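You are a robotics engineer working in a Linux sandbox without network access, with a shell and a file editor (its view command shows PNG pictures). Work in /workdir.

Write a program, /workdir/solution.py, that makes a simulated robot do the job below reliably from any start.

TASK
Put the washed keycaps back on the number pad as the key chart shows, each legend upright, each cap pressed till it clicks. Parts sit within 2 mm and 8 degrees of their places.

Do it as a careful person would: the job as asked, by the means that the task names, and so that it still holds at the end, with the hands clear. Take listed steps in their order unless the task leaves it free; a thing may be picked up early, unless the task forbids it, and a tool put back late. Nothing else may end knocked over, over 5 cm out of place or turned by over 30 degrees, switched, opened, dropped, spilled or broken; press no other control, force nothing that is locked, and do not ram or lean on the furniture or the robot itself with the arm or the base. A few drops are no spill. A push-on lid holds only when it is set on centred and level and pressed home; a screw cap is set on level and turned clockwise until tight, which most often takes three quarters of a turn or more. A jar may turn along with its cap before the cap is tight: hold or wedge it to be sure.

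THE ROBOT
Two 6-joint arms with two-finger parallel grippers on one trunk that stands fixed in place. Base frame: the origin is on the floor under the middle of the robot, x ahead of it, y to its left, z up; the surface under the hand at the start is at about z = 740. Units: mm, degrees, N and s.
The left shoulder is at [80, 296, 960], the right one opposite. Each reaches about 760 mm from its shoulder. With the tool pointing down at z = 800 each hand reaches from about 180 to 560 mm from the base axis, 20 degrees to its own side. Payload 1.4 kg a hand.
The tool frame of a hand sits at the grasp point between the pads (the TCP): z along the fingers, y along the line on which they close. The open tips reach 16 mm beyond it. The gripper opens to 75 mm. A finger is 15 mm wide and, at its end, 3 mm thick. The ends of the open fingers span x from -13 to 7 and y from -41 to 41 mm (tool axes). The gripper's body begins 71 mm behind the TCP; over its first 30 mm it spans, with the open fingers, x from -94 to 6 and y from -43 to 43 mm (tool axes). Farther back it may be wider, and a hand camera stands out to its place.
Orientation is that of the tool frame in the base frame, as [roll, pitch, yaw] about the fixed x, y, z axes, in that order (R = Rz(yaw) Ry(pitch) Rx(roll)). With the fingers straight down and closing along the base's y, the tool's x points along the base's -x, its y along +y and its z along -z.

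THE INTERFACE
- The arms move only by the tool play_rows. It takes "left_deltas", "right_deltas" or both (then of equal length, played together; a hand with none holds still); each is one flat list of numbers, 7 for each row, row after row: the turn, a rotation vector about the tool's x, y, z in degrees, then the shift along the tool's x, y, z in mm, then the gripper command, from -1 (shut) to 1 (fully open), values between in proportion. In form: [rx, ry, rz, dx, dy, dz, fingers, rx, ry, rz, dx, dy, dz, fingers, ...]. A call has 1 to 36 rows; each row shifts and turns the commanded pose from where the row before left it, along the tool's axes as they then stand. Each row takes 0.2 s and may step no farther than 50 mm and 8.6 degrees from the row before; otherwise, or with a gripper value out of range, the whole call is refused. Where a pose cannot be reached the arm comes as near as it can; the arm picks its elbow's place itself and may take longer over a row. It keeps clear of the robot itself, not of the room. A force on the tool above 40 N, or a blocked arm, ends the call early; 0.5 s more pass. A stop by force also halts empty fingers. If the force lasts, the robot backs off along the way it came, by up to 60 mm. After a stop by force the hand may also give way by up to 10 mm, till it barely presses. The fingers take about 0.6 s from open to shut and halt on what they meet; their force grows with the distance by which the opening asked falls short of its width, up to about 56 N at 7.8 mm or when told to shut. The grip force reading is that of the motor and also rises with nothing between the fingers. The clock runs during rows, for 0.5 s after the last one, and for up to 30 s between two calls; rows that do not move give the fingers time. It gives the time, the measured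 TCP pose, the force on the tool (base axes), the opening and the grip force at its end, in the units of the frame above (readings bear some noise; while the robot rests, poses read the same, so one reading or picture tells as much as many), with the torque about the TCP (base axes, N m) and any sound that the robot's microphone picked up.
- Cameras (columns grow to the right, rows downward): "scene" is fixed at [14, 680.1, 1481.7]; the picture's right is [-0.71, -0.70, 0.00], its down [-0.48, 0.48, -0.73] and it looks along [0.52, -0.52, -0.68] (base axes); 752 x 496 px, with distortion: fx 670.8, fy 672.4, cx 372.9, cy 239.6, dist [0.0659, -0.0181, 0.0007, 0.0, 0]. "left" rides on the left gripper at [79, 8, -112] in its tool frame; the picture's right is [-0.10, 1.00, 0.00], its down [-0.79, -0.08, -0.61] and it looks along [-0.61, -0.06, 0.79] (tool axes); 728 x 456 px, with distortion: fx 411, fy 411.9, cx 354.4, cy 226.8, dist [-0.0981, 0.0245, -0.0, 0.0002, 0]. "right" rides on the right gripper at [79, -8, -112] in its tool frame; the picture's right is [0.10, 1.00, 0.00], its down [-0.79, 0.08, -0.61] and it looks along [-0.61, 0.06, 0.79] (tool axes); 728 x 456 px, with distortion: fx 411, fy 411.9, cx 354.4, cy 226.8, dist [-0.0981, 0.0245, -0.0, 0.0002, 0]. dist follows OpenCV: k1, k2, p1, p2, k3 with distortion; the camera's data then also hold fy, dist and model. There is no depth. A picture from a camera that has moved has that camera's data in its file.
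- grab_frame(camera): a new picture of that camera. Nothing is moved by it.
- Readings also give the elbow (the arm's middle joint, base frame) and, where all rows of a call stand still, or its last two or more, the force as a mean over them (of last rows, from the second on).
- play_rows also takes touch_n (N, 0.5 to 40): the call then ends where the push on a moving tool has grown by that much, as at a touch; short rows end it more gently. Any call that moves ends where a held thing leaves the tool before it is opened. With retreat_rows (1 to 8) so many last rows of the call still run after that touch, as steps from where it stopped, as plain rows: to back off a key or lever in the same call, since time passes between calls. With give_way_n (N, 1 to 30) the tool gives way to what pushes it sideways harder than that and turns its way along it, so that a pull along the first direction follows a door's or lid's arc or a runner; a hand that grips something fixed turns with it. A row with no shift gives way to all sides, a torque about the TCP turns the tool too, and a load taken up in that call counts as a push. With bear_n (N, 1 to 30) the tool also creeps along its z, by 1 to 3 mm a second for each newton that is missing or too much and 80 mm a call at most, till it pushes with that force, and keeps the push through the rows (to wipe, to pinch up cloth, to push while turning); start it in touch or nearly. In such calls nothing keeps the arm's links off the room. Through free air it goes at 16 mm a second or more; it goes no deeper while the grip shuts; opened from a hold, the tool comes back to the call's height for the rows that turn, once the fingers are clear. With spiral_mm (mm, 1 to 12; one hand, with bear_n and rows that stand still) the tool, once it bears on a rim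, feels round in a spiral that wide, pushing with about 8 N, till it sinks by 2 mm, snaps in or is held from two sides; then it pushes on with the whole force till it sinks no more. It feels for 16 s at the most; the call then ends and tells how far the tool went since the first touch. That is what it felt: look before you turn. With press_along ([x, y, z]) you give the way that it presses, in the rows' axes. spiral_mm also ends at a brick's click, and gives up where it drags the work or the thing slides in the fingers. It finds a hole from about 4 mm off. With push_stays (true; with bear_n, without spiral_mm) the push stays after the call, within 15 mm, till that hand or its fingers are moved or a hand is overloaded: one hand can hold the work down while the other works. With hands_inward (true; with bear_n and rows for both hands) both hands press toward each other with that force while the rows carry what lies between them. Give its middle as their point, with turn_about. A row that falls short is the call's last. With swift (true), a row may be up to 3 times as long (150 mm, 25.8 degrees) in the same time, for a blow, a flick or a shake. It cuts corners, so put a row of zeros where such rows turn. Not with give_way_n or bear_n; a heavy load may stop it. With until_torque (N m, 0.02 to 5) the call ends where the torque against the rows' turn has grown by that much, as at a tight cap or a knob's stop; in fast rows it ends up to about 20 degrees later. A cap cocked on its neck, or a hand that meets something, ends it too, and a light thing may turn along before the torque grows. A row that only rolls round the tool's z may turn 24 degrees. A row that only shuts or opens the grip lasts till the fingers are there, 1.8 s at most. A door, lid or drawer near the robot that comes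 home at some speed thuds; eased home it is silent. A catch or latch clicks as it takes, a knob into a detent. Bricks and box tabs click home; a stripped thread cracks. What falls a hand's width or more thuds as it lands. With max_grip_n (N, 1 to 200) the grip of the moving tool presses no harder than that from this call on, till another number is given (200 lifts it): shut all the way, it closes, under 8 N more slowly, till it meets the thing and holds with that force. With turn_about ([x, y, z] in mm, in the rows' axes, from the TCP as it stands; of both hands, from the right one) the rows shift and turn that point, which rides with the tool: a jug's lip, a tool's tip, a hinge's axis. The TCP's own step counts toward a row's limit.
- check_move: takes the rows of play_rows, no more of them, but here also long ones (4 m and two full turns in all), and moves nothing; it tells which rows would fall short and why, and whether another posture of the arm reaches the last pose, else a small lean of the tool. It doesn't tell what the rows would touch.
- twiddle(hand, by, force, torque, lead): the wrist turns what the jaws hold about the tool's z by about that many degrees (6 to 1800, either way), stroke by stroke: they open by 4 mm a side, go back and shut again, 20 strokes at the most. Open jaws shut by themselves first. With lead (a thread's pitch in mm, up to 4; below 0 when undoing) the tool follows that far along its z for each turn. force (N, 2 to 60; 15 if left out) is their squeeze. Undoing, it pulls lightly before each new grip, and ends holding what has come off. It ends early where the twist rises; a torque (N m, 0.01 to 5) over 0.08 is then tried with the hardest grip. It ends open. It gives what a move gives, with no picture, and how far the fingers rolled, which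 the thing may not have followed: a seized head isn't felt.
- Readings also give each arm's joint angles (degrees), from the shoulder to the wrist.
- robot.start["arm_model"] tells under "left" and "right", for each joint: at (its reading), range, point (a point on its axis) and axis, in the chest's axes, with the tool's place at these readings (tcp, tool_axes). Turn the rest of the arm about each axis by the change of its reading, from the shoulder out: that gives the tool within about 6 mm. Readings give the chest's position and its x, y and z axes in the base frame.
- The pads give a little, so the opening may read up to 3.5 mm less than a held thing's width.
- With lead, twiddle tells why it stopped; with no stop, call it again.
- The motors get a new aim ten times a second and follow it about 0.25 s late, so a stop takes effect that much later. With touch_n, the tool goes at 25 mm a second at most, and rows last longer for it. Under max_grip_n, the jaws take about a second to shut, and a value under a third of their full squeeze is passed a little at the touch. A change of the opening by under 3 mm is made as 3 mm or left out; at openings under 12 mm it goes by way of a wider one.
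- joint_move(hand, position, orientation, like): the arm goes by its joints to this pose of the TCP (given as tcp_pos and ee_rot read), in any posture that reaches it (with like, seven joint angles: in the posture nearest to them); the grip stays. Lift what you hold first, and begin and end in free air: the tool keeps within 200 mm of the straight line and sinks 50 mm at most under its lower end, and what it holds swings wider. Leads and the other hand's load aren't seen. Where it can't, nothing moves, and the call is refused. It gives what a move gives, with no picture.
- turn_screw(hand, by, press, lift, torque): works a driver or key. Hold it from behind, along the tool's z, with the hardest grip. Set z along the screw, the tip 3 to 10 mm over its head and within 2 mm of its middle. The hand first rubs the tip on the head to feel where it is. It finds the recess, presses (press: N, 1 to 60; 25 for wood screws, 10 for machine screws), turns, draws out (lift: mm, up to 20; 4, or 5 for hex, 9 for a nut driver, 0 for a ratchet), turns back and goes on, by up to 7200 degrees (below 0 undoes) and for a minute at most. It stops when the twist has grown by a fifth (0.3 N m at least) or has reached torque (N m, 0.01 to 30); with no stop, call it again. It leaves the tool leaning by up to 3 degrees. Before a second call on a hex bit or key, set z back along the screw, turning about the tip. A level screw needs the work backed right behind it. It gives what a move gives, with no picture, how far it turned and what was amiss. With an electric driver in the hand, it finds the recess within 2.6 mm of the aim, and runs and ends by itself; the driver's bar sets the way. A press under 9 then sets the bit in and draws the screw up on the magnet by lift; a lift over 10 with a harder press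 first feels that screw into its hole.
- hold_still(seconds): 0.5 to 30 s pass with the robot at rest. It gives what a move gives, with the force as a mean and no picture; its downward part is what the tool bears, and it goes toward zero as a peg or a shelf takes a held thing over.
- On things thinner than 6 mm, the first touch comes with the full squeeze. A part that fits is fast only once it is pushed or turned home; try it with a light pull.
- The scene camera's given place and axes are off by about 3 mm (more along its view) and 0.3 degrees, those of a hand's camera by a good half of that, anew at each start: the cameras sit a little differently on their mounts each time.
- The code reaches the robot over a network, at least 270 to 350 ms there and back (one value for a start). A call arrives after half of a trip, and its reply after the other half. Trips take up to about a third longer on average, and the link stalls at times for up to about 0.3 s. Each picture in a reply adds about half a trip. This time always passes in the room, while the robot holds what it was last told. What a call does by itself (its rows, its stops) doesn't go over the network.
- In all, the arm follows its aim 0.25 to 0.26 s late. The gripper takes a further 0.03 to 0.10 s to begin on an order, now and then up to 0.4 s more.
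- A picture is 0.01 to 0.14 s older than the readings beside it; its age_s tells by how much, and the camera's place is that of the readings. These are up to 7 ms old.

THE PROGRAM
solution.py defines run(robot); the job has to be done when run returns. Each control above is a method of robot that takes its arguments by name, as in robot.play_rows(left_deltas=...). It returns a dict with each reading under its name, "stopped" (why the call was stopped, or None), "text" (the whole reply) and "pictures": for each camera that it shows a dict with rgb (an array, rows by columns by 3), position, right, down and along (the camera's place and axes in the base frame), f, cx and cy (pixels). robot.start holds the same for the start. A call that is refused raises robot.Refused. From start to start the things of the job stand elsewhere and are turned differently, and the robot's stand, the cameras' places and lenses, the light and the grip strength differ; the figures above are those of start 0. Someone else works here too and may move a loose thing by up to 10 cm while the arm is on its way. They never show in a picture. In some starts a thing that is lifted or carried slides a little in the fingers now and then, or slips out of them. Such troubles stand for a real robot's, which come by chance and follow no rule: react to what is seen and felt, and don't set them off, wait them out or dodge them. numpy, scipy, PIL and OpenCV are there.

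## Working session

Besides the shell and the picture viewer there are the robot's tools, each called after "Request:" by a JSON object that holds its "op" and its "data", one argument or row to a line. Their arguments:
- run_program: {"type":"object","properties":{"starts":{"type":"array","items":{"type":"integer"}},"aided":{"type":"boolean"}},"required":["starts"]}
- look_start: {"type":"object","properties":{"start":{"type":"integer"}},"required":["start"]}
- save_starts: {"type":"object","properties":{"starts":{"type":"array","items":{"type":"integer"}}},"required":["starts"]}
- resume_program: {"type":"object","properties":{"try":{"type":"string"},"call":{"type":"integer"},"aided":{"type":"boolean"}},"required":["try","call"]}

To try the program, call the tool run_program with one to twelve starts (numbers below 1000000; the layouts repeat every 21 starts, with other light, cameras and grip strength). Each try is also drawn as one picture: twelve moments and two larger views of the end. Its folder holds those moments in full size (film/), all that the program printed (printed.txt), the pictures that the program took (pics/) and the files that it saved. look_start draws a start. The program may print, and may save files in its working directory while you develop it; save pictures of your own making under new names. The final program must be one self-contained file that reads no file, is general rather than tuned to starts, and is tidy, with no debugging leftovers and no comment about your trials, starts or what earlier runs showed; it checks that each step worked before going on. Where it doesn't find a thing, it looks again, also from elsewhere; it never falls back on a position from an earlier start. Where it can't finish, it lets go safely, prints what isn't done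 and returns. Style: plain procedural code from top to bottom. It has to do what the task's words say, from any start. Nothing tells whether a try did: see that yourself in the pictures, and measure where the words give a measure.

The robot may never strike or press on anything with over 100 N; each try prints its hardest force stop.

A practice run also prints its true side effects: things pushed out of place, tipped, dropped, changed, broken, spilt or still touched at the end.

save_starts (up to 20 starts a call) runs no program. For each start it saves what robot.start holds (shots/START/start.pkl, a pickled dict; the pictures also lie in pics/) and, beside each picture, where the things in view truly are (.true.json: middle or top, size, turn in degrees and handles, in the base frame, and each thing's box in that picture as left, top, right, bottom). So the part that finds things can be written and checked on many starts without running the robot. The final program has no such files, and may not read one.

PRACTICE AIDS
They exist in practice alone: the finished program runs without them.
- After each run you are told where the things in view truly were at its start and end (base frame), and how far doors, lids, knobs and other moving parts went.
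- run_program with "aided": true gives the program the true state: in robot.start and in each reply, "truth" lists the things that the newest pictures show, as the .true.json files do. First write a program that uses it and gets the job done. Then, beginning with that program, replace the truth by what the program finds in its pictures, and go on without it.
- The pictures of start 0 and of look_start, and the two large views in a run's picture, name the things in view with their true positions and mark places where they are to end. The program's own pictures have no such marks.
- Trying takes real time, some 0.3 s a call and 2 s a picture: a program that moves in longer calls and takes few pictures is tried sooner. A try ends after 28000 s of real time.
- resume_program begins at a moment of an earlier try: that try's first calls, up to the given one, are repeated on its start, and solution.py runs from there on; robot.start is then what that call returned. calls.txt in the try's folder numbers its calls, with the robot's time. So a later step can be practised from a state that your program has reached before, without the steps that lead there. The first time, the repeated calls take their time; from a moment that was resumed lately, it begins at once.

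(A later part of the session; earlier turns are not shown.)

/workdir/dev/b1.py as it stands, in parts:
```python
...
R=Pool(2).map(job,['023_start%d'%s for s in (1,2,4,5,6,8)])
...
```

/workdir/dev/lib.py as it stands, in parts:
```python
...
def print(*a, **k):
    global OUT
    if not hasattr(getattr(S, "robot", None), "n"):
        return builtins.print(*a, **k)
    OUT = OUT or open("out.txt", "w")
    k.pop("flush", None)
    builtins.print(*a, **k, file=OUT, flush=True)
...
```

Request:
{"op": "run_program", "data": {
  "starts": [1,2,3,5,6,8,9,12],
  "aided": true
}}

```text
start 1: the program crashed; ended at 808 s after 330 calls; force stops 0; side effects: np lock is still touched; picture: runs/032_start1/film.png
truly, at the start (base frame, mm): num lock keycap middle [363.0, 133.0, 746.0], turned -89.0 degrees; slash keycap middle [438.0, 302.0, 746.0], turned -154.0 degrees; star keycap middle [357.0, 375.0, 746.0], turned 168.0 degrees; minus keycap middle [539.0, 288.0, 746.0], turned 176.0 degrees; digit seven keycap middle [336.0, 74.0, 746.0], turned 74.0 degrees; digit eight keycap middle [558.0, 226.0, 746.0], turned -171.0 degrees; digit nine keycap middle [594.0, -207.0, 746.0], turned -140.0 degrees; plus keycap middle [454.0, -62.0, 746.0], turned -145.0 degrees; digit four keycap middle [600.0, 226.0, 746.0], turned 144.0 degrees; digit five keycap middle [639.0, -176.0, 746.0], turned 5.0 degrees; digit six keycap middle [501.0, 267.0, 746.0], turned -131.0 degrees; digit one keycap middle [505.0, 223.0, 746.0], turned 155.0 degrees; digit two keycap middle [549.0, -28.0, 746.0], turned -17.0 degrees; digit three keycap middle [441.0, 10.0, 746.0], turned -59.0 degrees; enter keycap middle [514.0, 376.0, 746.0], turned -97.0 degrees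; digit zero keycap middle [523.0, -145.0, 746.0], turned 168.0 degrees
truly, at the end (base frame, mm): num lock keycap middle [531.0, 100.0, 768.0], turned -6.0 degrees; slash keycap middle [561.0, 110.0, 770.0], turned -89.0 degrees; star keycap middle [561.0, 91.0, 770.0], turned -86.0 degrees; minus keycap middle [561.0, 72.0, 770.0], turned -90.0 degrees; digit seven keycap middle [336.0, 74.0, 746.0], turned 74.0 degrees; digit eight keycap middle [558.0, 226.0, 746.0], turned -171.0 degrees; digit nine keycap middle [594.0, -207.0, 746.0], turned -140.0 degrees; plus keycap middle [454.0, -62.0, 746.0], turned -145.0 degrees; digit four keycap middle [600.0, 226.0, 746.0], turned 144.0 degrees; digit five keycap middle [639.0, -176.0, 746.0], turned 5.0 degrees; digit six keycap middle [501.0, 267.0, 746.0], turned -131.0 degrees; digit one keycap middle [451.0, 190.0, 746.0], turned 134.0 degrees; digit two keycap middle [549.0, -28.0, 746.0], turned -17.0 degrees; digit three keycap middle [441.0, 10.0, 746.0], turned -59.0 degrees; enter keycap middle [514.0, 376.0, 746.0], turned -97.0 degrees; digit zero keycap middle [523.0, -145.0, 746.0], turned 168.0 degrees
truly, parts that move: minus switch stem slides from 0 (shut) to 3 (open) mm: -0 at the start, -0 to -0 on the way, -0 at the end; plus switch stem slides from 0 (shut) to 3 (open) mm: -0 at the start, -0 to -0 on the way, -0 at the end; enter switch stem slides from 0 (shut) to 3 (open) mm: -0 at the start, -0 to -0 on the way, -0 at the end; digit three switch stem slides from 0 (shut) to 3 (open) mm: -0 at the start, -0 to -0 on the way, -0 at the end; digit zero switch stem slides from 0 (shut) to 3 (open) mm: -0 at the start, -0 to -0 on the way, -0 at the end; digit six switch stem slides from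 0 (shut) to 3 (open) mm: -0 at the start, -0 to -0 on the way, -0 at the end; digit five switch stem slides from 0 (shut) to 3 (open) mm: -0 at the start, -0 to -0 on the way, -0 at the end
Traceback (most recent call last):
  File "solution.py", line 1887, in run
    work()
    ~~~~^^
  File "solution.py", line 1793, in work
    recover()
    ~~~~~~~^^
  File "solution.py", line 1746, in recover
    return lift_off(cap, pinch)
  File "solution.py", line 1729, in lift_off
    if holding(hand):
       ~~~~~~~^^^^^^
  File "solution.py", line 1495, in holding
    rise(hand, 25)
    ~~~~^^^^^^^^^^
  File "solution.py", line 560, in rise
    play(hand, [raised(hand, S.joints[hand], height * part) for part in (0.04, 0.1, 0.2, 0.35, 0.6, 1)])
    ~~~~^^^^^^^^^^^^^^^^^^^^^^^^^^^^^^^^^^^^^^^^^^^^^^^^^^^^^^^^^^^^^^^^^^^^^^^^^^^^^^^^^^^^^^^^^^^^^^^^
  File "solution.py", line 528, in play
    send(hand, aims + aims[-1:] + path[-1:], max_grip_n=GENTLE)
    ~~~~^^^^^^^^^^^^^^^^^^^^^^^^^^^^^^^^^^^^^^^^^^^^^^^^^^^^^^^
  File "solution.py", line 499, in send
    take_reading(S.robot.play_rows(**{hand + "_deltas": np.ravel(rows[first:first + 36]).tolist()}, **options))
                 ~~~~~~~~~~~~~~~~~^^^^^^^^^^^^^^^^^^^^^^^^^^^^^^^^^^^^^^^^^^^^^^^^^^^^^^^^^^^^^^^^^^^^^^^^^^^^
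  File "solution.py", line 1816, in call
    if self.n > MAX_CALLS: raise RuntimeError('too many calls')
                           ^^^^^^^^^^^^^^^^^^^^^^^^^^^^^^^^^^^^
RuntimeError: too many calls

start 2: the program crashed; ended at 809 s after 330 calls; force stops 0; side effects: none; picture: runs/032_start2/film.png
truly, at the start (base frame, mm): num lock keycap middle [536.0, 195.0, 746.0], turned 56.0 degrees; star keycap middle [546.0, 400.0, 746.0], turned 71.0 degrees; minus keycap middle [541.0, -220.0, 746.0], turned -169.0 degrees; digit seven keycap middle [550.0, -75.0, 746.0], turned 68.0 degrees; digit eight keycap middle [511.0, 266.0, 746.0], turned 28.0 degrees; digit nine keycap middle [414.0, 71.0, 746.0], turned -154.0 degrees; plus keycap middle [658.0, -239.0, 746.0], turned 25.0 degrees; digit four keycap middle [379.0, 207.0, 746.0], turned 120.0 degrees; digit five keycap middle [462.0, -39.0, 746.0], turned 165.0 degrees; digit six keycap middle [596.0, -28.0, 746.0], turned -22.0 degrees; digit one keycap middle [361.0, 334.0, 746.0], turned -112.0 degrees; digit two keycap middle [550.0, 269.0, 746.0], turned 82.0 degrees; digit three keycap middle [500.0, -75.0, 746.0], turned -83.0 degrees; enter keycap middle [449.0, 152.0, 746.0], turned 53.0 degrees; digit zero keycap middle [481.0, -262.0, 746.0], turned -144.0 degrees; decimal point keycap middle [520.0, -114.0, 746.0], turned -97.0 degrees
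truly, at the end (base frame, mm): num lock keycap middle [536.0, 195.0, 746.0], turned 56.0 degrees; slash keycap middle [562.0, 59.0, 770.0], turned 88.0 degrees; star keycap middle [562.0, 40.0, 770.0], turned -90.0 degrees; minus keycap middle [561.0, 21.0, 770.0], turned -90.0 degrees; digit seven keycap middle [550.0, -75.0, 746.0], turned 68.0 degrees; digit eight keycap middle [511.0, 266.0, 746.0], turned 28.0 degrees; digit nine keycap middle [414.0, 71.0, 746.0], turned -154.0 degrees; plus keycap middle [658.0, -239.0, 746.0], turned 25.0 degrees; digit four keycap middle [379.0, 207.0, 746.0], turned 120.0 degrees; digit five keycap middle [462.0, -39.0, 746.0], turned 165.0 degrees; digit six keycap middle [596.0, -28.0, 746.0], turned -22.0 degrees; digit one keycap middle [361.0, 334.0, 746.0], turned -112.0 degrees; digit two keycap middle [550.0, 269.0, 746.0], turned 82.0 degrees; digit three keycap middle [500.0, -75.0, 746.0], turned -83.0 degrees; enter keycap middle [449.0, 152.0, 746.0], turned 53.0 degrees; digit zero keycap middle [481.0, -262.0, 746.0], turned -144.0 degrees
truly, parts that move: digit zero switch stem slides from 0 (shut) to 3 (open) mm: -0 at the start, -0 to -0 on the way, -0 at the end; digit two switch stem slides from 0 (shut) to 3 (open) mm: -0 at the start, -0 to -0 on the way, -0 at the end; digit three switch stem slides from 0 (shut) to 3 (open) mm: -0 at the start, -0 to -0 on the way, -0 at the end; enter switch stem slides from 0 (shut) to 3 (open) mm: -0 at the start, -0 to -0 on the way, -0 at the end; decimal point switch stem slides from 0 (shut) to 3 (open) mm: -0 at the start, -0 to -0 on the way, -0 at the end; plus switch stem slides from 0 (shut) to 3 (open) mm: -0 at the start, -0 to -0 on the way, -0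 at the end; digit one switch stem slides from 0 (shut) to 3 (open) mm: -0 at the start, -0 to -0 on the way, -0 at the end; digit seven switch stem slides from 0 (shut) to 3 (open) mm: -0 at the start, -0 to -0 on the way, -0 at the end
Traceback (most recent call last):
  File "solution.py", line 1887, in run
    work()
    ~~~~^^
  File "solution.py", line 1796, in work
    if not (S.pad_found and move_next_cap()) and not explore():
                            ~~~~~~~~~~~~~^^
  File "solution.py", line 1771, in move_next_cap
    if grasp is not None and pick(cap, grasp) and can_seat(grasp.hand):
                             ~~~~^^^^^^^^^^^^
  File "solution.py", line 1530, in pick
    reach(hand, shift(0, 0, lift - excess) @ cap.T @ grasp.grip, 9, (1.3, 1.5, 0.6) if grasp.direct else (1.6, 1.8, 1.1))
    ~~~~~^^^^^^^^^^^^^^^^^^^^^^^^^^^^^^^^^^^^^^^^^^^^^^^^^^^^^^^^^^^^^^^^^^^^^^^^^^^^^^^^^^^^^^^^^^^^^^^^^^^^^^^^^^^^^^^^
  File "solution.py", line 594, in reach
    settle(hand, goal if error(goal) < 0.75 else joints_for(hand, T), height)
    ~~~~~~^^^^^^^^^^^^^^^^^^^^^^^^^^^^^^^^^^^^^^^^^^^^^^^^^^^^^^^^^^^^^^^^^^^
  File "solution.py", line 570, in settle
    play(hand, start + [top + (end - top) * part for part in (0, 0, 0.35, 0.65, 0.87, 1)])
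    ~~~~^^^^^^^^^^^^^^^^^^^^^^^^^^^^^^^^^^^^^^^^^^^^^^^^^^^^^^^^^^^^^^^^^^^^^^^^^^^^^^^^^^
  File "solution.py", line 528, in play
    send(hand, aims + aims[-1:] + path[-1:], max_grip_n=GENTLE)
    ~~~~^^^^^^^^^^^^^^^^^^^^^^^^^^^^^^^^^^^^^^^^^^^^^^^^^^^^^^^
  File "solution.py", line 499, in send
    take_reading(S.robot.play_rows(**{hand + "_deltas": np.ravel(rows[first:first + 36]).tolist()}, **options))
                 ~~~~~~~~~~~~~~~~~^^^^^^^^^^^^^^^^^^^^^^^^^^^^^^^^^^^^^^^^^^^^^^^^^^^^^^^^^^^^^^^^^^^^^^^^^^^^
  File "solution.py", line 1816, in call
    if self.n > MAX_CALLS: raise RuntimeError('too many calls')
                           ^^^^^^^^^^^^^^^^^^^^^^^^^^^^^^^^^^^^
RuntimeError: too many calls

start 3: the program crashed; ended at 846 s after 330 calls; force stops 0; side effects: np slash is still touched; picture: runs/032_start3/film.png
truly, at the start (base frame, mm): num lock keycap middle [429.0, 182.0, 746.0], turned -167.0 degrees; slash keycap middle [435.0, 132.0, 746.0], turned -103.0 degrees; star keycap middle [298.0, 193.0, 746.0], turned 87.0 degrees; minus keycap middle [413.0, -57.0, 746.0], turned 49.0 degrees; digit seven keycap middle [579.0, -160.0, 746.0], turned -26.0 degrees; digit eight keycap middle [391.0, 293.0, 746.0], turned -167.0 degrees; digit nine keycap middle [388.0, 112.0, 746.0], turned -131.0 degrees; plus keycap middle [612.0, -52.0, 746.0], turned -164.0 degrees; digit four keycap middle [581.0, 267.0, 746.0], turned 112.0 degrees; digit five keycap middle [323.0, -33.0, 746.0], turned -84.0 degrees; digit six keycap middle [713.0, 331.0, 746.0], turned -90.0 degrees; digit one keycap middle [544.0, 307.0, 746.0], turned -90.0 degrees; digit two keycap middle [565.0, -72.0, 746.0], turned -18.0 degrees; digit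 three keycap middle [561.0, 195.0, 746.0], turned 53.0 degrees; enter keycap middle [477.0, 269.0, 746.0], turned -22.0 degrees; digit zero keycap middle [355.0, -139.0, 746.0], turned 115.0 degrees
truly, at the end (base frame, mm): num lock keycap middle [429.0, 182.0, 746.0], turned -167.0 degrees; slash keycap middle [560.0, 58.0, 786.0], turned -92.0 degrees; star keycap middle [561.0, 40.0, 770.0], turned -88.0 degrees; minus keycap middle [561.0, 21.0, 770.0], turned -88.0 degrees; digit seven keycap middle [579.0, -160.0, 746.0], turned -26.0 degrees; digit eight keycap middle [391.0, 293.0, 746.0], turned -167.0 degrees; digit nine keycap middle [388.0, 112.0, 746.0], turned -131.0 degrees; plus keycap middle [612.0, -52.0, 746.0], turned -164.0 degrees; digit four keycap middle [581.0, 267.0, 746.0], turned 112.0 degrees; digit five keycap middle [323.0, -33.0, 746.0], turned -84.0 degrees; digit six keycap middle [713.0, 331.0, 746.0], turned -90.0 degrees; digit one keycap middle [544.0, 307.0, 746.0], turned -90.0 degrees; digit two keycap middle [565.0, -72.0, 746.0], turned -18.0 degrees; digit three keycap middle [561.0, 195.0, 746.0], turned 53.0 degrees; enter keycap middle [477.0, 269.0, 746.0], turned -22.0 degrees; digit zero keycap middle [304.0, -157.0, 746.0], turned 113.0 degrees
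Traceback (most recent call last):
  File "solution.py", line 1887, in run
    work()
    ~~~~^^
  File "solution.py", line 1796, in work
    if not (S.pad_found and move_next_cap()) and not explore():
                            ~~~~~~~~~~~~~^^
  File "solution.py", line 1772, in move_next_cap
    seat_cap(grasp.hand)
    ~~~~~~~~^^^^^^^^^^^^
  File "solution.py", line 1667, in seat_cap
    reach(hand, above(16), 7, (0.8, 0.7, 2))
    ~~~~~^^^^^^^^^^^^^^^^^^^^^^^^^^^^^^^^^^^
  File "solution.py", line 591, in reach
    send(hand, [q + step + np.sign(step) * kick * FRICTION] * 3 + [q + step])
    ~~~~^^^^^^^^^^^^^^^^^^^^^^^^^^^^^^^^^^^^^^^^^^^^^^^^^^^^^^^^^^^^^^^^^^^^^
  File "solution.py", line 499, in send
    take_reading(S.robot.play_rows(**{hand + "_deltas": np.ravel(rows[first:first + 36]).tolist()}, **options))
                 ~~~~~~~~~~~~~~~~~^^^^^^^^^^^^^^^^^^^^^^^^^^^^^^^^^^^^^^^^^^^^^^^^^^^^^^^^^^^^^^^^^^^^^^^^^^^^
  File "solution.py", line 1816, in call
    if self.n > MAX_CALLS: raise RuntimeError('too many calls')
                           ^^^^^^^^^^^^^^^^^^^^^^^^^^^^^^^^^^^^
RuntimeError: too many calls

start 5: the program crashed; ended at 783 s after 330 calls; force stops 0; side effects: np slash is still touched; picture: runs/032_start5/film.png
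truly, at the start (base frame, mm): num lock keycap middle [584.0, 174.0, 746.0], turned 19.0 degrees; slash keycap middle [514.0, 139.0, 746.0], turned 59.0 degrees; star keycap middle [312.0, 193.0, 746.0], turned 50.0 degrees; minus keycap middle [422.0, 153.0, 746.0], turned 9.0 degrees; digit seven keycap middle [492.0, -179.0, 746.0], turned -24.0 degrees; digit eight keycap middle [456.0, -49.0, 746.0], turned -100.0 degrees; digit nine keycap middle [291.0, 90.0, 746.0], turned -49.0 degrees; plus keycap middle [519.0, -232.0, 746.0], turned -72.0 degrees; digit four keycap middle [409.0, 30.0, 746.0], turned 26.0 degrees; digit five keycap middle [600.0, -146.0, 746.0], turned -112.0 degrees; digit six keycap middle [604.0, 329.0, 746.0], turned -138.0 degrees; digit one keycap middle [343.0, 18.0, 746.0], turned 139.0 degrees; digit two keycap middle [548.0, 236.0, 746.0], turned 85.0 degrees; digit three keycap middle [417.0, -73.0, 746.0], turned 93.0 degrees; enter keycap middle [574.0, 412.0, 746.0], turned -123.0 degrees; digit zero keycap middle [608.0, -61.0, 746.0], turned 61.0 degrees
truly, at the end (base frame, mm): num lock keycap middle [584.0, 174.0, 746.0], turned 19.0 degrees; slash keycap middle [553.0, 58.0, 767.0], turned 90.0 degrees; star keycap middle [561.0, 40.0, 770.0], turned -91.0 degrees; minus keycap middle [561.0, 21.0, 770.0], turned -92.0 degrees; digit seven keycap middle [492.0, -179.0, 746.0], turned -24.0 degrees; digit eight keycap middle [456.0, -49.0, 746.0], turned -100.0 degrees; digit nine keycap middle [291.0, 90.0, 746.0], turned -49.0 degrees; plus keycap middle [519.0, -232.0, 746.0], turned -72.0 degrees; digit four keycap middle [409.0, 30.0, 746.0], turned 26.0 degrees; digit five keycap middle [600.0, -146.0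, 746.0], turned -112.0 degrees; digit six keycap middle [604.0, 329.0, 746.0], turned -138.0 degrees; digit one keycap middle [343.0, 18.0, 746.0], turned 139.0 degrees; digit two keycap middle [548.0, 236.0, 746.0], turned 85.0 degrees; digit three keycap middle [417.0, -73.0, 746.0], turned 93.0 degrees; enter keycap middle [574.0, 412.0, 746.0], turned -123.0 degrees; digit zero keycap middle [608.0, -61.0, 746.0], turned 61.0 degrees
Traceback (most recent call last):
  File "solution.py", line 1887, in run
    work()
    ~~~~^^
  File "solution.py", line 1793, in work
    recover()
    ~~~~~~~^^
  File "solution.py", line 1746, in recover
    return lift_off(cap, pinch)
  File "solution.py", line 1729, in lift_off
    if holding(hand):
       ~~~~~~~^^^^^^
  File "solution.py", line 1495, in holding
    rise(hand, 25)
    ~~~~^^^^^^^^^^
  File "solution.py", line 560, in rise
    play(hand, [raised(hand, S.joints[hand], height * part) for part in (0.04, 0.1, 0.2, 0.35, 0.6, 1)])
    ~~~~^^^^^^^^^^^^^^^^^^^^^^^^^^^^^^^^^^^^^^^^^^^^^^^^^^^^^^^^^^^^^^^^^^^^^^^^^^^^^^^^^^^^^^^^^^^^^^^^
  File "solution.py", line 528, in play
    send(hand, aims + aims[-1:] + path[-1:], max_grip_n=GENTLE)
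    ~~~~^^^^^^^^^^^^^^^^^^^^^^^^^^^^^^^^^^^^^^^^^^^^^^^^^^^^^^^
  File "solution.py", line 499, in send
    take_reading(S.robot.play_rows(**{hand + "_deltas": np.ravel(rows[first:first + 36]).tolist()}, **options))
                 ~~~~~~~~~~~~~~~~~^^^^^^^^^^^^^^^^^^^^^^^^^^^^^^^^^^^^^^^^^^^^^^^^^^^^^^^^^^^^^^^^^^^^^^^^^^^^
  File "solution.py", line 1816, in call
    if self.n > MAX_CALLS: raise RuntimeError('too many calls')
                           ^^^^^^^^^^^^^^^^^^^^^^^^^^^^^^^^^^^^
RuntimeError: too many calls

start 6: the program crashed; ended at 785 s after 330 calls; force stops 0; side effects: np plus is still touched; picture: runs/032_start6/film.png
truly, at the start (base frame, mm): num lock keycap middle [541.0, 316.0, 746.0], turned 179.0 degrees; slash keycap middle [593.0, 336.0, 746.0], turned -170.0 degrees; star keycap middle [351.0, 299.0, 746.0], turned -167.0 degrees; minus keycap middle [404.0, 18.0, 746.0], turned 98.0 degrees; digit seven keycap middle [590.0, -125.0, 746.0], turned 124.0 degrees; digit eight keycap middle [474.0, 73.0, 746.0], turned -91.0 degrees; digit nine keycap middle [369.0, 244.0, 746.0], turned 56.0 degrees; plus keycap middle [491.0, -147.0, 746.0], turned 133.0 degrees; digit four keycap middle [401.0, 100.0, 746.0], turned 151.0 degrees; digit five keycap middle [502.0, -45.0, 746.0], turned -121.0 degrees; digit six keycap middle [625.0, 62.0, 746.0], turned -61.0 degrees; digit one keycap middle [611.0, -14.0, 746.0], turned -50.0 degrees; digit two keycap middle [420.0, 316.0, 746.0], turned 18.0 degrees; digit three keycap middle [421.0, 204.0, 746.0], turned 99.0 degrees; enter keycap middle [500.0, 492.0, 746.0], turned 50.0 degrees; digit zero keycap middle [552.0, 27.0, 746.0], turned -13.0 degrees
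truly, at the end (base frame, mm): slash keycap middle [338.0, 91.0, 746.0], turned -29.0 degrees; star keycap middle [561.0, 140.0, 770.0], turned -88.0 degrees; minus keycap middle [499.0, 226.0, 746.0], turned -4.0 degrees; digit seven keycap middle [590.0, -125.0, 746.0], turned 124.0 degrees; digit eight keycap middle [474.0, 73.0, 746.0], turned -91.0 degrees; digit nine keycap middle [369.0, 244.0, 746.0], turned 56.0 degrees; plus keycap middle [529.0, 130.0, 784.0], turned -90.0 degrees; digit four keycap middle [323.0, 74.0, 746.0], turned 137.0 degrees; digit five keycap middle [502.0, -45.0, 746.0], turned -121.0 degrees; digit six keycap middle [625.0, 62.0, 746.0], turned -61.0 degrees; digit one keycap middle [611.0, -14.0, 746.0], turned -50.0 degrees; digit two keycap middle [420.0, 316.0, 746.0], turned 18.0 degrees; digit three keycap middle [421.0, 204.0, 746.0], turned 99.0 degrees; enter keycap middle [500.0, 492.0, 746.0], turned 50.0 degrees; digit zero keycap middle [552.0, 27.0, 746.0], turned -13.0 degrees; decimal point keycap middle [540.0, -50.0, 746.0], turned 108.0 degrees
Traceback (most recent call last):
  File "solution.py", line 1887, in run
    work()
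    ~~~~^^
  File "solution.py", line 1796, in work
    if not (S.pad_found and move_next_cap()) and not explore():
                            ~~~~~~~~~~~~~^^
  File "solution.py", line 1772, in move_next_cap
    seat_cap(grasp.hand)
    ~~~~~~~~^^^^^^^^^^^^
  File "solution.py", line 1661, in seat_cap
    mishap(hand)  #DEV
    ~~~~~~^^^^^^
  File "solution.py", line 1876, in mishap
    send(hand, [S.reading[hand + "_width"] + 12]); send(hand, [0], max_grip_n=25)
    ~~~~^^^^^^^^^^^^^^^^^^^^^^^^^^^^^^^^^^^^^^^^^
  File "solution.py", line 499, in send
    take_reading(S.robot.play_rows(**{hand + "_deltas": np.ravel(rows[first:first + 36]).tolist()}, **options))
                 ~~~~~~~~~~~~~~~~~^^^^^^^^^^^^^^^^^^^^^^^^^^^^^^^^^^^^^^^^^^^^^^^^^^^^^^^^^^^^^^^^^^^^^^^^^^^^
  File "solution.py", line 1816, in call
    if self.n > MAX_CALLS: raise RuntimeError('too many calls')
                           ^^^^^^^^^^^^^^^^^^^^^^^^^^^^^^^^^^^^
RuntimeError: too many calls

start 8: the program crashed; ended at 779 s after 330 calls; force stops 0; side effects: np lock is still touched; picture: runs/032_start8/film.png
truly, at the start (base frame, mm): num lock keycap middle [582.0, -72.0, 746.0], turned -148.0 degrees; slash keycap middle [428.0, 114.0, 746.0], turned 33.0 degrees; star keycap middle [457.0, 258.0, 746.0], turned -153.0 degrees; minus keycap middle [529.0, -158.0, 746.0], turned 118.0 degrees; digit seven keycap middle [436.0, 63.0, 746.0], turned 81.0 degrees; digit eight keycap middle [625.0, 409.0, 746.0], turned -60.0 degrees; digit nine keycap middle [336.0, 161.0, 746.0], turned 138.0 degrees; plus keycap middle [427.0, -183.0, 746.0], turned -168.0 degrees; digit four keycap middle [365.0, 313.0, 746.0], turned 148.0 degrees; digit five keycap middle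 [500.0, -43.0, 746.0], turned 135.0 degrees; digit six keycap middle [523.0, 304.0, 746.0], turned 13.0 degrees; digit one keycap middle [422.0, 431.0, 746.0], turned 28.0 degrees; digit two keycap middle [324.0, 77.0, 746.0], turned -38.0 degrees; digit three keycap middle [634.0, 246.0, 746.0], turned 29.0 degrees; enter keycap middle [526.0, 358.0, 746.0], turned 116.0 degrees; digit zero keycap middle [622.0, -6.0, 746.0], turned 81.0 degrees
truly, at the end (base frame, mm): 
Traceback (most recent call last):
  File "solution.py", line 1887, in run
    work()
    ~~~~^^
  File "solution.py", line 1796, in work
    if not (S.pad_found and move_next_cap()) and not explore():
                            ~~~~~~~~~~~~~^^
  File "solution.py", line 1772, in move_next_cap
    seat_cap(grasp.hand)
    ~~~~~~~~^^^^^^^^^^^^
  File "solution.py", line 1663, in seat_cap
    look(hand)
    ~~~~^^^^^^
  File "solution.py", line 1051, in look
    picture = snapshot(hand)
  File "solution.py", line 636, in snapshot
    reply = S.robot.grab_frame(camera=hand)
  File "solution.py", line 1816, in call
    if self.n > MAX_CALLS: raise RuntimeError('too many calls')
                           ^^^^^^^^^^^^^^^^^^^^^^^^^^^^^^^^^^^^
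RuntimeError: too many calls

start 9: the program crashed; ended at 845 s after 330 calls; force stops 0; side effects: none; picture: runs/032_start9/film.png
truly, at the start (base frame, mm): num lock keycap middle [625.0, 209.0, 746.0], turned 10.0 degrees; slash keycap middle [434.0, 89.0, 746.0], turned 135.0 degrees; star keycap middle [569.0, 323.0, 746.0], turned 134.0 degrees; minus keycap middle [632.0, 4.0, 746.0], turned -92.0 degrees; digit seven keycap middle [492.0, -156.0, 746.0], turned -143.0 degrees; digit eight keycap middle [435.0, 215.0, 746.0], turned -166.0 degrees; digit nine keycap middle [607.0, -158.0, 746.0], turned -97.0 degrees; plus keycap middle [338.0, -201.0, 746.0], turned -72.0 degrees; digit four keycap middle [352.0, 71.0, 746.0], turned 77.0 degrees; digit five keycap middle [628.0, -247.0, 746.0], turned -10.0 degrees; digit six keycap middle [585.0, 368.0, 746.0], turned -168.0 degrees; digit one keycap middle [349.0, -20.0, 746.0], turned 1.0 degrees; digit two keycap middle [561.0, 160.0, 746.0], turned -41.0 degrees; digit three keycap middle [494.0, 188.0, 746.0], turned 39.0 degrees; enter keycap middle [499.0, -61.0, 746.0], turned -122.0 degrees; digit zero keycap middle [581.0, -224.0, 746.0], turned -134.0 degrees
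truly, at the end (base frame, mm): num lock keycap middle [625.0, 209.0, 746.0], turned 10.0 degrees; slash keycap middle [334.0, 117.0, 746.0], turned 14.0 degrees; star keycap middle [561.0, 40.0, 770.0], turned -85.0 degrees; minus keycap middle [561.0, 21.0, 770.0], turned -90.0 degrees; digit seven keycap middle [492.0, -156.0, 746.0], turned -143.0 degrees; digit eight keycap middle [435.0, 215.0, 746.0], turned -166.0 degrees; digit nine keycap middle [607.0, -158.0, 746.0], turned -97.0 degrees; plus keycap middle [338.0, -201.0, 746.0], turned -72.0 degrees; digit four keycap middle [354.0, 71.0, 746.0], turned 78.0 degrees; digit five keycap middle [628.0, -247.0, 746.0], turned -10.0 degrees; digit six keycap middle [585.0, 368.0, 746.0], turned -168.0 degrees; digit one keycap middle [349.0, -20.0, 746.0], turned 1.0 degrees; digit two keycap middle [561.0, 160.0, 746.0], turned -41.0 degrees; digit three keycap middle [494.0, 188.0, 746.0], turned 39.0 degrees; enter keycap middle [499.0, -61.0, 746.0], turned -122.0 degrees; digit zero keycap middle [581.0, -224.0, 746.0], turned -134.0 degrees
Traceback (most recent call last):
  File "solution.py", line 1887, in run
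    work()
    ~~~~^^
  File "solution.py", line 1796, in work
    if not (S.pad_found and move_next_cap()) and not explore():
                            ~~~~~~~~~~~~~^^
  File "solution.py", line 1774, in move_next_cap
    set_down(grasp.hand, grasp.release)
    ~~~~~~~~^^^^^^^^^^^^^^^^^^^^^^^^^^^
  File "solution.py", line 1584, in set_down
    look_closely(place[:3, 3])
    ~~~~~~~~~~~~^^^^^^^^^^^^^^
  File "solution.py", line 1463, in look_closely
    return look(hand)
  File "solution.py", line 1051, in look
    picture = snapshot(hand)
  File "solution.py", line 636, in snapshot
    reply = S.robot.grab_frame(camera=hand)
  File "solution.py", line 1816, in call
    if self.n > MAX_CALLS: raise RuntimeError('too many calls')
                           ^^^^^^^^^^^^^^^^^^^^^^^^^^^^^^^^^^^^
RuntimeError: too many calls

start 12: the program crashed; ended at 777 s after 330 calls; force stops 0; side effects: np stem k4 is still touched; picture: runs/032_start12/film.png
truly, at the start (base frame, mm): num lock keycap middle [633.0, 298.0, 746.0], turned -180.0 degrees; slash keycap middle [576.0, 231.0, 746.0], turned 129.0 degrees; star keycap middle [462.0, 389.0, 746.0], turned 137.0 degrees; minus keycap middle [501.0, -48.0, 746.0], turned 26.0 degrees; digit seven keycap middle [651.0, -200.0, 746.0], turned 46.0 degrees; digit eight keycap middle [468.0, 293.0, 746.0], turned -123.0 degrees; digit nine keycap middle [535.0, -191.0, 746.0], turned -10.0 degrees; plus keycap middle [637.0, -251.0, 746.0], turned 103.0 degrees; digit four keycap middle [521.0, 215.0, 746.0], turned -29.0 degrees; digit five keycap middle [354.0, -56.0, 746.0], turned -112.0 degrees; digit six keycap middle [339.0, 56.0, 746.0], turned -39.0 degrees; digit one keycap middle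 [642.0, 24.0, 746.0], turned -7.0 degrees; digit two keycap middle [374.0, 214.0, 746.0], turned 130.0 degrees; digit three keycap middle [394.0, -254.0, 746.0], turned 168.0 degrees; enter keycap middle [415.0, 175.0, 746.0], turned 13.0 degrees; digit zero keycap middle [424.0, 101.0, 746.0], turned -37.0 degrees
truly, at the end (base frame, mm): num lock keycap middle [532.0, 48.0, 767.0], turned -50.0 degrees; slash keycap middle [562.0, 58.0, 770.0], turned 90.0 degrees; star keycap middle [561.0, 39.0, 770.0], turned -90.0 degrees; minus keycap middle [561.0, 20.0, 770.0], turned -91.0 degrees; digit seven keycap middle [651.0, -200.0, 746.0], turned 46.0 degrees; digit nine keycap middle [535.0, -191.0, 746.0], turned -10.0 degrees; plus keycap middle [637.0, -251.0, 746.0], turned 103.0 degrees; digit four keycap middle [521.0, 215.0, 746.0], turned -29.0 degrees; digit five keycap middle [354.0, -56.0, 746.0], turned -112.0 degrees; digit six keycap middle [339.0, 56.0, 746.0], turned -39.0 degrees; digit one keycap middle [642.0, 24.0, 746.0], turned -7.0 degrees; digit two keycap middle [374.0, 214.0, 746.0], turned 130.0 degrees; digit three keycap middle [394.0, -254.0, 746.0], turned 168.0 degrees; enter keycap middle [415.0, 175.0, 746.0], turned 13.0 degrees; digit zero keycap middle [424.0, 101.0, 746.0], turned -37.0 degrees; digit five switch stem middle [523.0, 59.0, 765.0], slid to -0.0 (shut 0.0, open 3.0)
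truly, parts that move: plus switch stem slides from 0 (shut) to 3 (open) mm: -0 at the start, -0 to -0 on the way, -0 at the end; enter switch stem slides from 0 (shut) to 3 (open) mm: -0 at the start, -0 to -0 on the way, -0 at the end; decimal point switch stem slides from 0 (shut) to 3 (open) mm: -0 at the start, -0 to -0 on the way, -0 at the end; digit zero switch stem slides from 0 (shut) to 3 (open) mm: -0 at the start, -0 to -0 on the way, -0 at the end; digit four switch stem slides from 0 (shut) to 3 (open) mm: -0 at the start, -0 to -0 on the way, -0 at the end; digit one switch stem slides from 0 (shut) to 3 (open) mm: -0 at the start, -0 to -0 on the way, -0 at the end; digit seven switch stem slides from 0 (shut) to 3 (open) mm: -0 at the start, -0 to -0 on the way, -0 at the end; minus switch stem slides from 0 (shut) to 3 (open) mm: -0 at the start, -0 to -0 on the way, -0 at the end
Traceback (most recent call last):
  File "solution.py", line 1887, in run
    work()
    ~~~~^^
  File "solution.py", line 1793, in work
    recover()
    ~~~~~~~^^
  File "solution.py", line 1746, in recover
    return lift_off(cap, pinch)
  File "solution.py", line 1725, in lift_off
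    reach(hand, pad_pose() @ on_pad, 20, (2, 2, 0.8))
    ~~~~~^^^^^^^^^^^^^^^^^^^^^^^^^^^^^^^^^^^^^^^^^^^^
  File "solution.py", line 594, in reach
    settle(hand, goal if error(goal) < 0.75 else joints_for(hand, T), height)
    ~~~~~~^^^^^^^^^^^^^^^^^^^^^^^^^^^^^^^^^^^^^^^^^^^^^^^^^^^^^^^^^^^^^^^^^^^
  File "solution.py", line 570, in settle
    play(hand, start + [top + (end - top) * part for part in (0, 0, 0.35, 0.65, 0.87, 1)])
    ~~~~^^^^^^^^^^^^^^^^^^^^^^^^^^^^^^^^^^^^^^^^^^^^^^^^^^^^^^^^^^^^^^^^^^^^^^^^^^^^^^^^^^
  File "solution.py", line 528, in play
    send(hand, aims + aims[-1:] + path[-1:], max_grip_n=GENTLE)
    ~~~~^^^^^^^^^^^^^^^^^^^^^^^^^^^^^^^^^^^^^^^^^^^^^^^^^^^^^^^
  File "solution.py", line 499, in send
    take_reading(S.robot.play_rows(**{hand + "_deltas": np.ravel(rows[first:first + 36]).tolist()}, **options))
                 ~~~~~~~~~~~~~~~~~^^^^^^^^^^^^^^^^^^^^^^^^^^^^^^^^^^^^^^^^^^^^^^^^^^^^^^^^^^^^^^^^^^^^^^^^^^^^
  File "solution.py", line 1816, in call
    if self.n > MAX_CALLS: raise RuntimeError('too many calls')
                           ^^^^^^^^^^^^^^^^^^^^^^^^^^^^^^^^^^^^
RuntimeError: too many calls
```

```bash
cd /workdir && cat > dev/s3.py <<'EOF'
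import sys,re
def tr(l):
    m=re.search(r'\(\[(.*?)\], (\S+), (\S+),',l); return (m.group(1).replace('.0','').replace(' ','')+'/t'+m.group(3).replace('.0','')) if m else ''
for d in sys.argv[1:]:
    out=[];ex=0;n=0
    for l in open(d+'/out.txt'):
        m=re.match(r'   #(\d+)',l)
        if m:n=int(m.group(1))
        if l.startswith('EXPLORE'): ex+=float(l.split('worth')[1].split()[0])>=12;continue
        t=None;w=l.split()
        if l.startswith('CAP'): t='\n%s #%d:%s'%(w[1],n,tr(l))
        elif 'hover' in l: t='hv(%s,%s,%s%s)'%(w[2][0],w[3],w[4],'' if w[-2]=='0' else ',r%s>%s'%(w[-2],w[-1]))
        elif 'GRIP h' in l: t='G%s/%s'%(w[2],w[4])
        elif 'at cap' in l: t='a'
        elif 'REFIT' in l: t='R'
        elif 'clicked at' in l: t=None if '14' in l else 'c'+w[-1]
        elif 'PRESSED' in l: t='PRESS'+w[-1][0]
        elif 'set down' in l: t='DOWN'
        elif 'off seat' in l: t='o'
        elif 'NOT SEATED' in l: t='NOT'
        elif 'SEATED' in l: t='OK' if l.count('True')==2 else 'OK?'+''.join(x[0] for x in w if x in ('True','False'))
        elif 'DROPPED' in l: t='DROPPED'
        elif 'MISHAP' in l: t='MISHAP'
        elif 'PINCH' in l: t='PINCH#%d(%s)'%(n,tr(l))
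        elif 'RAKE' in l: t='\nRAKE#%d(%s %s)'%(n,w[1],tr(l))
        elif 'stray area' in l: t='stray%.0f'%float(w[-1])
        elif 'no grasp' in l: t='ng(%s)'%w[3]
        elif 'LOSE' in l: t='lose'
        elif 'SURPRISE' in l: t='!'
        elif 'search' in l: t='search'
        elif 'stopped' in l: t='STOP'
        elif 'out of reach' in l: t='SHORT'
        elif l.startswith(('Not done','Done','END')): t='\n'+l.strip()
        if t:
            if ex: out.append('E%d'%ex);ex=0
            out.append(t)
    s=' '.join(out)
    s=re.sub(r'( \S+)\1{2,}',lambda m:'%s*%d'%(m.group(1),len(m.group(0))//len(m.group(1))),s)
    s=re.sub(r'\n(\S+) \S* hv\(\w,\d+,\d+\)( a| a a)? G\S+ R( o|\*[34])* OK (?=\n|$|\[|\()',r'[\1] ',s+' ');s=re.sub(r'\n(\S+) \S* hv\(\w,\d+,\d+\)( a| a a)? G\S+ R DOWN (?=\n|\[|\()',r'(\1) ',s)
    print('==',d,'calls',n,s)
EOF
python3 dev/s3.py runs/032*
```

```text
== runs/032_start1 calls 330 search E15 
- #41:539,288,746/t0 hv(l,270,28) a a G8.9/8.3 R MISHAP DROPPED lose stray0 lose E2 
None #69: hv(r,180,35,r101>None) a a G6.3/2.0 DOWN lose 
None #88: hv(r,180,-28,r101>45) 
None #94: hv(l,0,45,r101>-28) a G4.8/0.5 DOWN lose (-) [-] 
* #146:357,375,746/t0 hv(l,0,20) a G5.0/4.0 R DOWN lose lose DOWN 
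* #162:420,239,746/t0 hv(l,180,28) a G8.8/8.2 R MISHAP DROPPED lose stray0 lose [*] 
/ #204:438,302,746/t0 hv(l,270,28) a G8.7/7.5 R a G9.0/8.2 R MISHAP DROPPED lose PRESST OK 
Num #236:363,133,746/t0 hv(l,0,28) a G8.4/8.9 R MISHAP DROPPED lose stray748 PINCH#251(531,98,767/t125) DROPPED lose stray728 PINCH#260() DROPPED lose stray693 PINCH#268() STOP DROPPED lose stray744 PINCH#283() STOP DROPPED lose stray772 PINCH#300() DROPPED lose stray735 PINCH#307() DROPPED lose stray815 PINCH#320() DROPPED lose 
== runs/032_start12 calls 330 search E11 
- #34:501,-48,746/t0 hv(r,90,32) a G8.4/8.8 R MISHAP DROPPED lose stray800 PINCH#53(532,51,769/t48) DOWN lose [-] (*) 
* #109:480,359,746/t0 hv(l,180,28) a G9.7/9.0 R MISHAP DROPPED lose stray0 lose (*) [*] 
/ #166:576,231,746/t0 hv(l,0,28) a a G9.0/8.3 R MISHAP DROPPED lose stray717 PINCH#184(551,55,773/t62) DOWN lose [/] (Num) 
Num #233:453,237,746/t0 hv(l,270,28) a a G9.2/8.0 R MISHAP DROPPED lose stray721 PINCH#254(532,50,766/t152) DROPPED lose STOP stray842 PINCH#262() STOP DROPPED lose stray806 PINCH#273() STOP DROPPED lose stray831 PINCH#283() DROPPED lose stray892 PINCH#290() STOP DROPPED lose stray860 PINCH#306() DROPPED lose stray799 PINCH#315() DROPPED lose stray820 PINCH#324() 
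== runs/032_start2 calls 330 search E11 
- #33:541,-220,746/t0 hv(r,270,36) a a G8.9/9.3 R MISHAP DROPPED lose stray982 PINCH#58(523,59,771/t0) DOWN lose [-] (*) 
* #112:479,207,746/t0 hv(l,90,28) a G9.6/9.1 R MISHAP DROPPED lose stray0 lose 
None #129: hv(l,90,20,r101>None) 
None #135: hv(r,90,20,r101>None) a G6.6/14.3 DOWN lose 
None #151: hv(l,0,45,r101>-28) lose E1 
None #158: hv(r,0,45,r101>-28) a a G5.8/1.3 DOWN lose [*] 
/ #203: hv(l,0,32) a G9.8/10.0 R MISHAP DROPPED lose stray738 PINCH#224(552,68,766/t152) DROPPED lose stray766 PINCH#233() DROPPED lose stray794 PINCH#241() DOWN lose 
None #258: hv(l,180,-28,r180>45) ! 
/ #260:424,-1,747/t177 hv(l,270,28) 
None #262: hv(l,270,45,r180>-28) a a G5.7/2.0 DOWN lose 
None #280: hv(l,0,41,r101>-30) a a G5.0/1.1 DOWN lose [/] 
Num #326:536,195,746/t0 hv(l,0,20) 
== runs/032_start3 calls 330 search E8 (-) 
- #41:423,-28,746/t0 hv(l,90,28) a a G9.4/8.5 R MISHAP DROPPED lose stray686 PINCH#58(525,70,768/t61) STOP DROPPED lose stray680 PINCH#73() DOWN lose E1 
None #90: hv(l,180,-28,r101>45) 
None #96: hv(l,180,-24,r101>46) 
None #101: hv(r,0,45,r101>-28) 
None #111: hv(l,180,-18,r101>48) 
None #119: hv(r,0,41,r101>-30) 
None #127: hv(l,180,-28,r101>45) 
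None #134: hv(l,0,45,r101>-28) 
None #140: hv(r,0,36,r101>-35) a G6.6/1.0 DOWN lose 
- #155:391,-88,746/t0 hv(l,270,28) lose a G9.2/7.8 R o*3 NOT o o OK (*) 
* #210:330,181,746/t0 hv(l,180,28) a G8.5/8.5 R MISHAP DROPPED lose stray0 lose [*] 
/ #249:435,132,746/t0 hv(l,270,28) a G9.4/9.3 R MISHAP DROPPED lose stray622 PINCH#267(550,68,767/t122) STOP DROPPED lose stray706 PINCH#278() DOWN lose 
None #291: hv(l,180,-24,r101>46) 
None #298: hv(r,0,45,r101>-28) a G4.3/1.0 DOWN lose 
/ #315:365,-87,746/t0 hv(l,180,28) a G9.3/8.5 R R 
== runs/032_start5 calls 330 search E7 (-) 
- #38:452,149,746/t0 hv(l,90,28) a G9.7/9.4 R MISHAP DROPPED lose stray692 PINCH#51(533,69,769/t45) DOWN lose 
- #65:429,86,746/t0 hv(l,0,28) a a G8.4/9.2 R o*3 NOT o o OK 
* #102:312,193,746/t0 hv(l,0,20) a G6.5/4.0 R DOWN R 
* #116:417,120,746/t0 hv(l,90,28) a G9.6/9.5 R MISHAP DROPPED lose stray0 lose [*] 
/ #166:514,139,746/t0 hv(l,270,28) a G9.0/8.7 R MISHAP DROPPED lose stray820 PINCH#181(553,59,768/t62) STOP DROPPED lose stray825 PINCH#192() DROPPED lose stray875 PINCH#199() STOP DROPPED lose stray879 PINCH#209() DROPPED lose stray821 PINCH#218() STOP DROPPED lose stray811 PINCH#233() DROPPED lose stray863 PINCH#243() STOP DROPPED lose stray790 PINCH#256() DROPPED lose stray816 PINCH#264() STOP DROPPED lose stray858 PINCH#279() STOP DROPPED lose stray792 PINCH#292() DROPPED lose stray811 PINCH#299() STOP DROPPED lose stray809 PINCH#314() STOP DROPPED lose stray772 PINCH#323() DROPPED lose 
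== runs/032_start6 calls 330 search E7 
- #24:404,18,746/t0 hv(l,270,20) a G6.2/6.0 R DOWN lose E2 
- #41:421,30,746/t0 hv(l,180,28) a G9.2/9.2 R MISHAP DROPPED lose stray734 PINCH#55(549,128,767/t65) DOWN lose E23 [*] 
- #142:500,233,746/t180 hv(l,270,28) lose E3 (/) 
/ #168:483,242,746/t0 hv(l,90,28) lose E7 
/ #184:483,242,746/t0 hv(l,0,28) lose E2 ng(None) 
/ #192:483,242,746/t0 hv(l,284,20) ng(None) (/) 
None #212: hv(l,0,45,r101>-28) 
None #215: hv(l,0,-28,r180>45) ! 
- #217:499,226,746/t180 hv(l,0,28) 
None #219: hv(l,270,20,r101>None) lose E8 
/ #235:450,270,746/t0 hv(l,0,24) a G9.1/9.3 R MISHAP DROPPED lose stray0 lose E6 
None #266: hv(l,90,-28,r180>45) ! 
/ #268:338,91,746/t180 hv(l,270,28) lose [Num] 
+ #295:491,-147,746/t0 hv(r,270,20) a G6.2/6.4 R DOWN E1 
+ #311:453,1,746/t0 hv(l,180,28) a a G8.5/8.3 R MISHAP 
== runs/032_start8 calls 330 search E9 
- #28:529,-158,746/t0 hv(r,0,20) (-) 
- #49:455,2,746/t0 hv(l,180,28) a G9.3/8.6 R MISHAP DROPPED lose stray1104 PINCH#63(510,149,768/t92) STOP DROPPED lose stray958 PINCH#72() DOWN lose 
None #86: hv(l,180,-28,r101>45) 
None #92: hv(l,180,-24,r101>46) 
None #97: hv(l,180,-18,r101>48) 
None #103: hv(r,0,45,r101>-28) a a G5.8/1.7 DOWN lose (-) [-] 
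* #163:457,258,746/t0 hv(l,270,28) a a G9.0/8.6 R MISHAP DROPPED lose stray0 lose [*] 
/ #209:428,114,746/t0 hv(l,270,28) a G9.4/8.5 R MISHAP DROPPED lose stray771 PINCH#227(532,149,766/t149) DOWN lose E1 
None #244: hv(l,0,45,r101>-28) 
None #248: hv(l,90,-28,r180>45) lose E23 
Num #300:582,-72,746/t0 hv(r,0,28) a G6.1/5.5 R DOWN E2 
Num #319:582,-72,746/t0 hv(l,270,28) a G8.5/7.8 R 
== runs/032_start9 calls 330 search E5 
- #20:632,4,746/t0 hv(r,284,45) a G7.5/6.0 R DOWN R 
- #39:425,31,746/t0 hv(l,270,28) a G8.8/8.8 R MISHAP DROPPED lose stray1094 PINCH#55(495,43,771/t145) DOWN lose 
None #72: hv(l,270,45,r180>-28) a G5.6/1.0 DOWN lose 
None #88: hv(l,0,45,r101>-28) a G5.0/1.8 DOWN lose 
- #103:364,150,746/t0 hv(l,0,28) a G8.9/9.2 R o o NOT o*3 OK (*) 
* #154:480,241,746/t0 hv(l,180,28) a G9.0/8.8 R MISHAP DROPPED lose stray0 lose E13 
None #198: hv(r,0,12,r180>None) 
None #200: hv(l,0,41,r101>-30) a G5.0/0.5 DOWN lose [*] 
/ #240:434,89,746/t0 hv(l,0,28) a G8.6/8.7 R MISHAP DROPPED lose stray700 PINCH#258(583,65,762/t180) DOWN lose 
None #280: hv(l,180,-28,r180>45) ! 
/ #282:424,61,746/t180 hv(l,270,28) 
None #284: hv(l,180,-24,r180>46) ! 
/ #286:424,61,746/t180 hv(l,270,32) 
None #290: hv(r,90,-28,r180>45) ! 
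/ #294:424,61,746/t180 hv(l,270,24) 
None #298: hv(l,270,41,r180>-30) a G6.0/1.0 DOWN lose 
None #314: hv(l,0,36,r101>-35) a G4.9/0.5 DOWN lose 
```

```bash
cd /workdir && cat dev/m1.py dev/mk.py; grep -n "hover\|LOSE\|at cap" runs/032_start3/out.txt | sed -n 8,34p | cut -c1-150;  grep -n "hover\|LOSE\|at cap" runs/032_start8/out.txt | sed -n 8,20p | cut -c1-150
```

```text
import sys; sys.path.insert(0,'dev')
from off import *
# m1.py cols scale box run:call[r] ...
cols=int(sys.argv[1]);sc=float(sys.argv[2]);box=[int(v) for v in sys.argv[3].split(',')];ims=[]
for spec in sys.argv[4:]:
    raw=spec.endswith('r');run,call=spec.rstrip('r').split(':');log=load_run(run)
    d=min(log,key=lambda d:abs(d['call']-int(call)-.9))
    p=dict(developed(d['pic']))
    if raw:p.pop('marks',None)
    im=marks(p,sc,box,0.7);cv2.putText(im,spec[4:]+' c%d'%d['call'],(3,14),0,.5,(0,255,0));ims.append(im)
while len(ims)%cols:ims.append(ims[0]*0)
cv2.imwrite('dev/v.png',vcat([hcat(ims[i:i+cols]) for i in range(0,len(ims),cols)]))
# split the logs into light per-run files: lite.pkl (no pictures) and pics.npy (memory-mappable)
import sys,pickle,numpy as np,os
for run in sys.argv[1:]:
    if os.path.exists(run+'/pics.npy'): continue
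    st,log=pickle.load(open(run+'/log.pkl','rb'))
    np.save(run+'/pics.npy',np.array([d['pic'].pop('rgb') for d in log]))
    pickle.dump((st,log),open(run+'/lite.pkl','wb')); os.remove(run+'/log.pkl')
164:   LOSE None 101 [420.  60. 740.]
178:  hover None left 180 -28 cost 1.9 [426.47  51.97] yaw 40 101 45
189:  hover None left 180 -24 cost 2.4 [427.13  51.93] yaw 39 101 46
200:  hover None right 0 45 cost 2.5 [427.19  51.95] yaw 39 101 -28
220:  hover None left 180 -18 cost 2.8 [426.99  52.54] yaw 39 101 48
234:  hover None right 0 41 cost 3.1 [427.66  52.76] yaw 39 101 -30
250:  hover None left 180 -28 cost 3.4 [426.5   52.33] yaw 39 101 45
263:  hover None left 0 45 cost 3.6 [426.75  52.16] yaw 39 101 -28
275:  hover None right 0 36 cost 3.7 [425.96  51.5 ] yaw 38 101 -35
286:  at cap [0.71 0.38 0.56] twist 0.3 lift 0.4
299:   LOSE None 101 [390. -90. 740.]
304:  hover - left 270 28 cost 0.4 [389.26 -89.55] yaw 12 0 None
309:   LOSE 0 0 [ 352.15 -140.73  740.  ]
325:  at cap [ 1.91 -0.28  0.18] twist -0.5 lift 0.2
394:  hover * left 270 20 cost 5.9 [293.03 194.5 ] yaw -3 0 None
404:  at cap [ 0.17  0.32 -0.96] twist -0.3 lift 0.6
421:  hover * left 180 28 cost 0.5 [330. 180.] yaw 120 0 None
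432:  at cap [-0.79  0.11 -0.53] twist -0.5 lift 0.3
446:   LOSE * 0 [427.24  71.27 816.34]
453:   LOSE * 0 [427.24  71.27 816.34]
459:  hover * left 270 28 cost 0.4 [427.07  72.33] yaw 90 0 None
473:  at cap [-0.96  0.94  0.55] twist -0.1 lift 0.7
507:  hover / left 270 28 cost 0.2 [432.7  131.46] yaw 78 0 None
524:  at cap [ 1.9  -1.56  0.38] twist -0.6 lift 0.1
538:   LOSE / 0 [560.94  55.41 793.97]
562:   LOSE None 101 [543.49  72.24 793.67]
588:   LOSE None 101 [420.  60. 740.]
154:   LOSE None 101 [420. 180. 740.]
160:  hover None left 180 -28 cost 1.7 [430.27 174.39] yaw 61 101 45
172:  hover None left 180 -24 cost 2.2 [429.9  174.83] yaw 61 101 46
184:  hover None left 180 -18 cost 2.6 [429.81 174.89] yaw 61 101 48
198:  hover None right 0 45 cost 3.1 [429.92 175.11] yaw 60 101 -28
214:  at cap [ 3.14 -0.63 -1.59] twist -0.1 lift 0.7
220:  at cap [-0.54  0.01 -0.16] twist -0.0 lift 0.6
233:   LOSE None 101 [330. -30. 740.]
238:  hover - right 90 20 cost 5.4 [328.84 -28.57] yaw 9 0 None
247:  at cap [ 0.28 -0.06 -0.83] twist 0.3 lift 0.7
263:  hover - left 90 28 cost 0.7 [390.  30.] yaw -80 0 None
274:  at cap [ 0.14 -0.99 -0.01] twist 0.2 lift -0.5
325:  hover * left 270 28 cost 0.8 [456.59 256.8 ] yaw 27 0 None
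```

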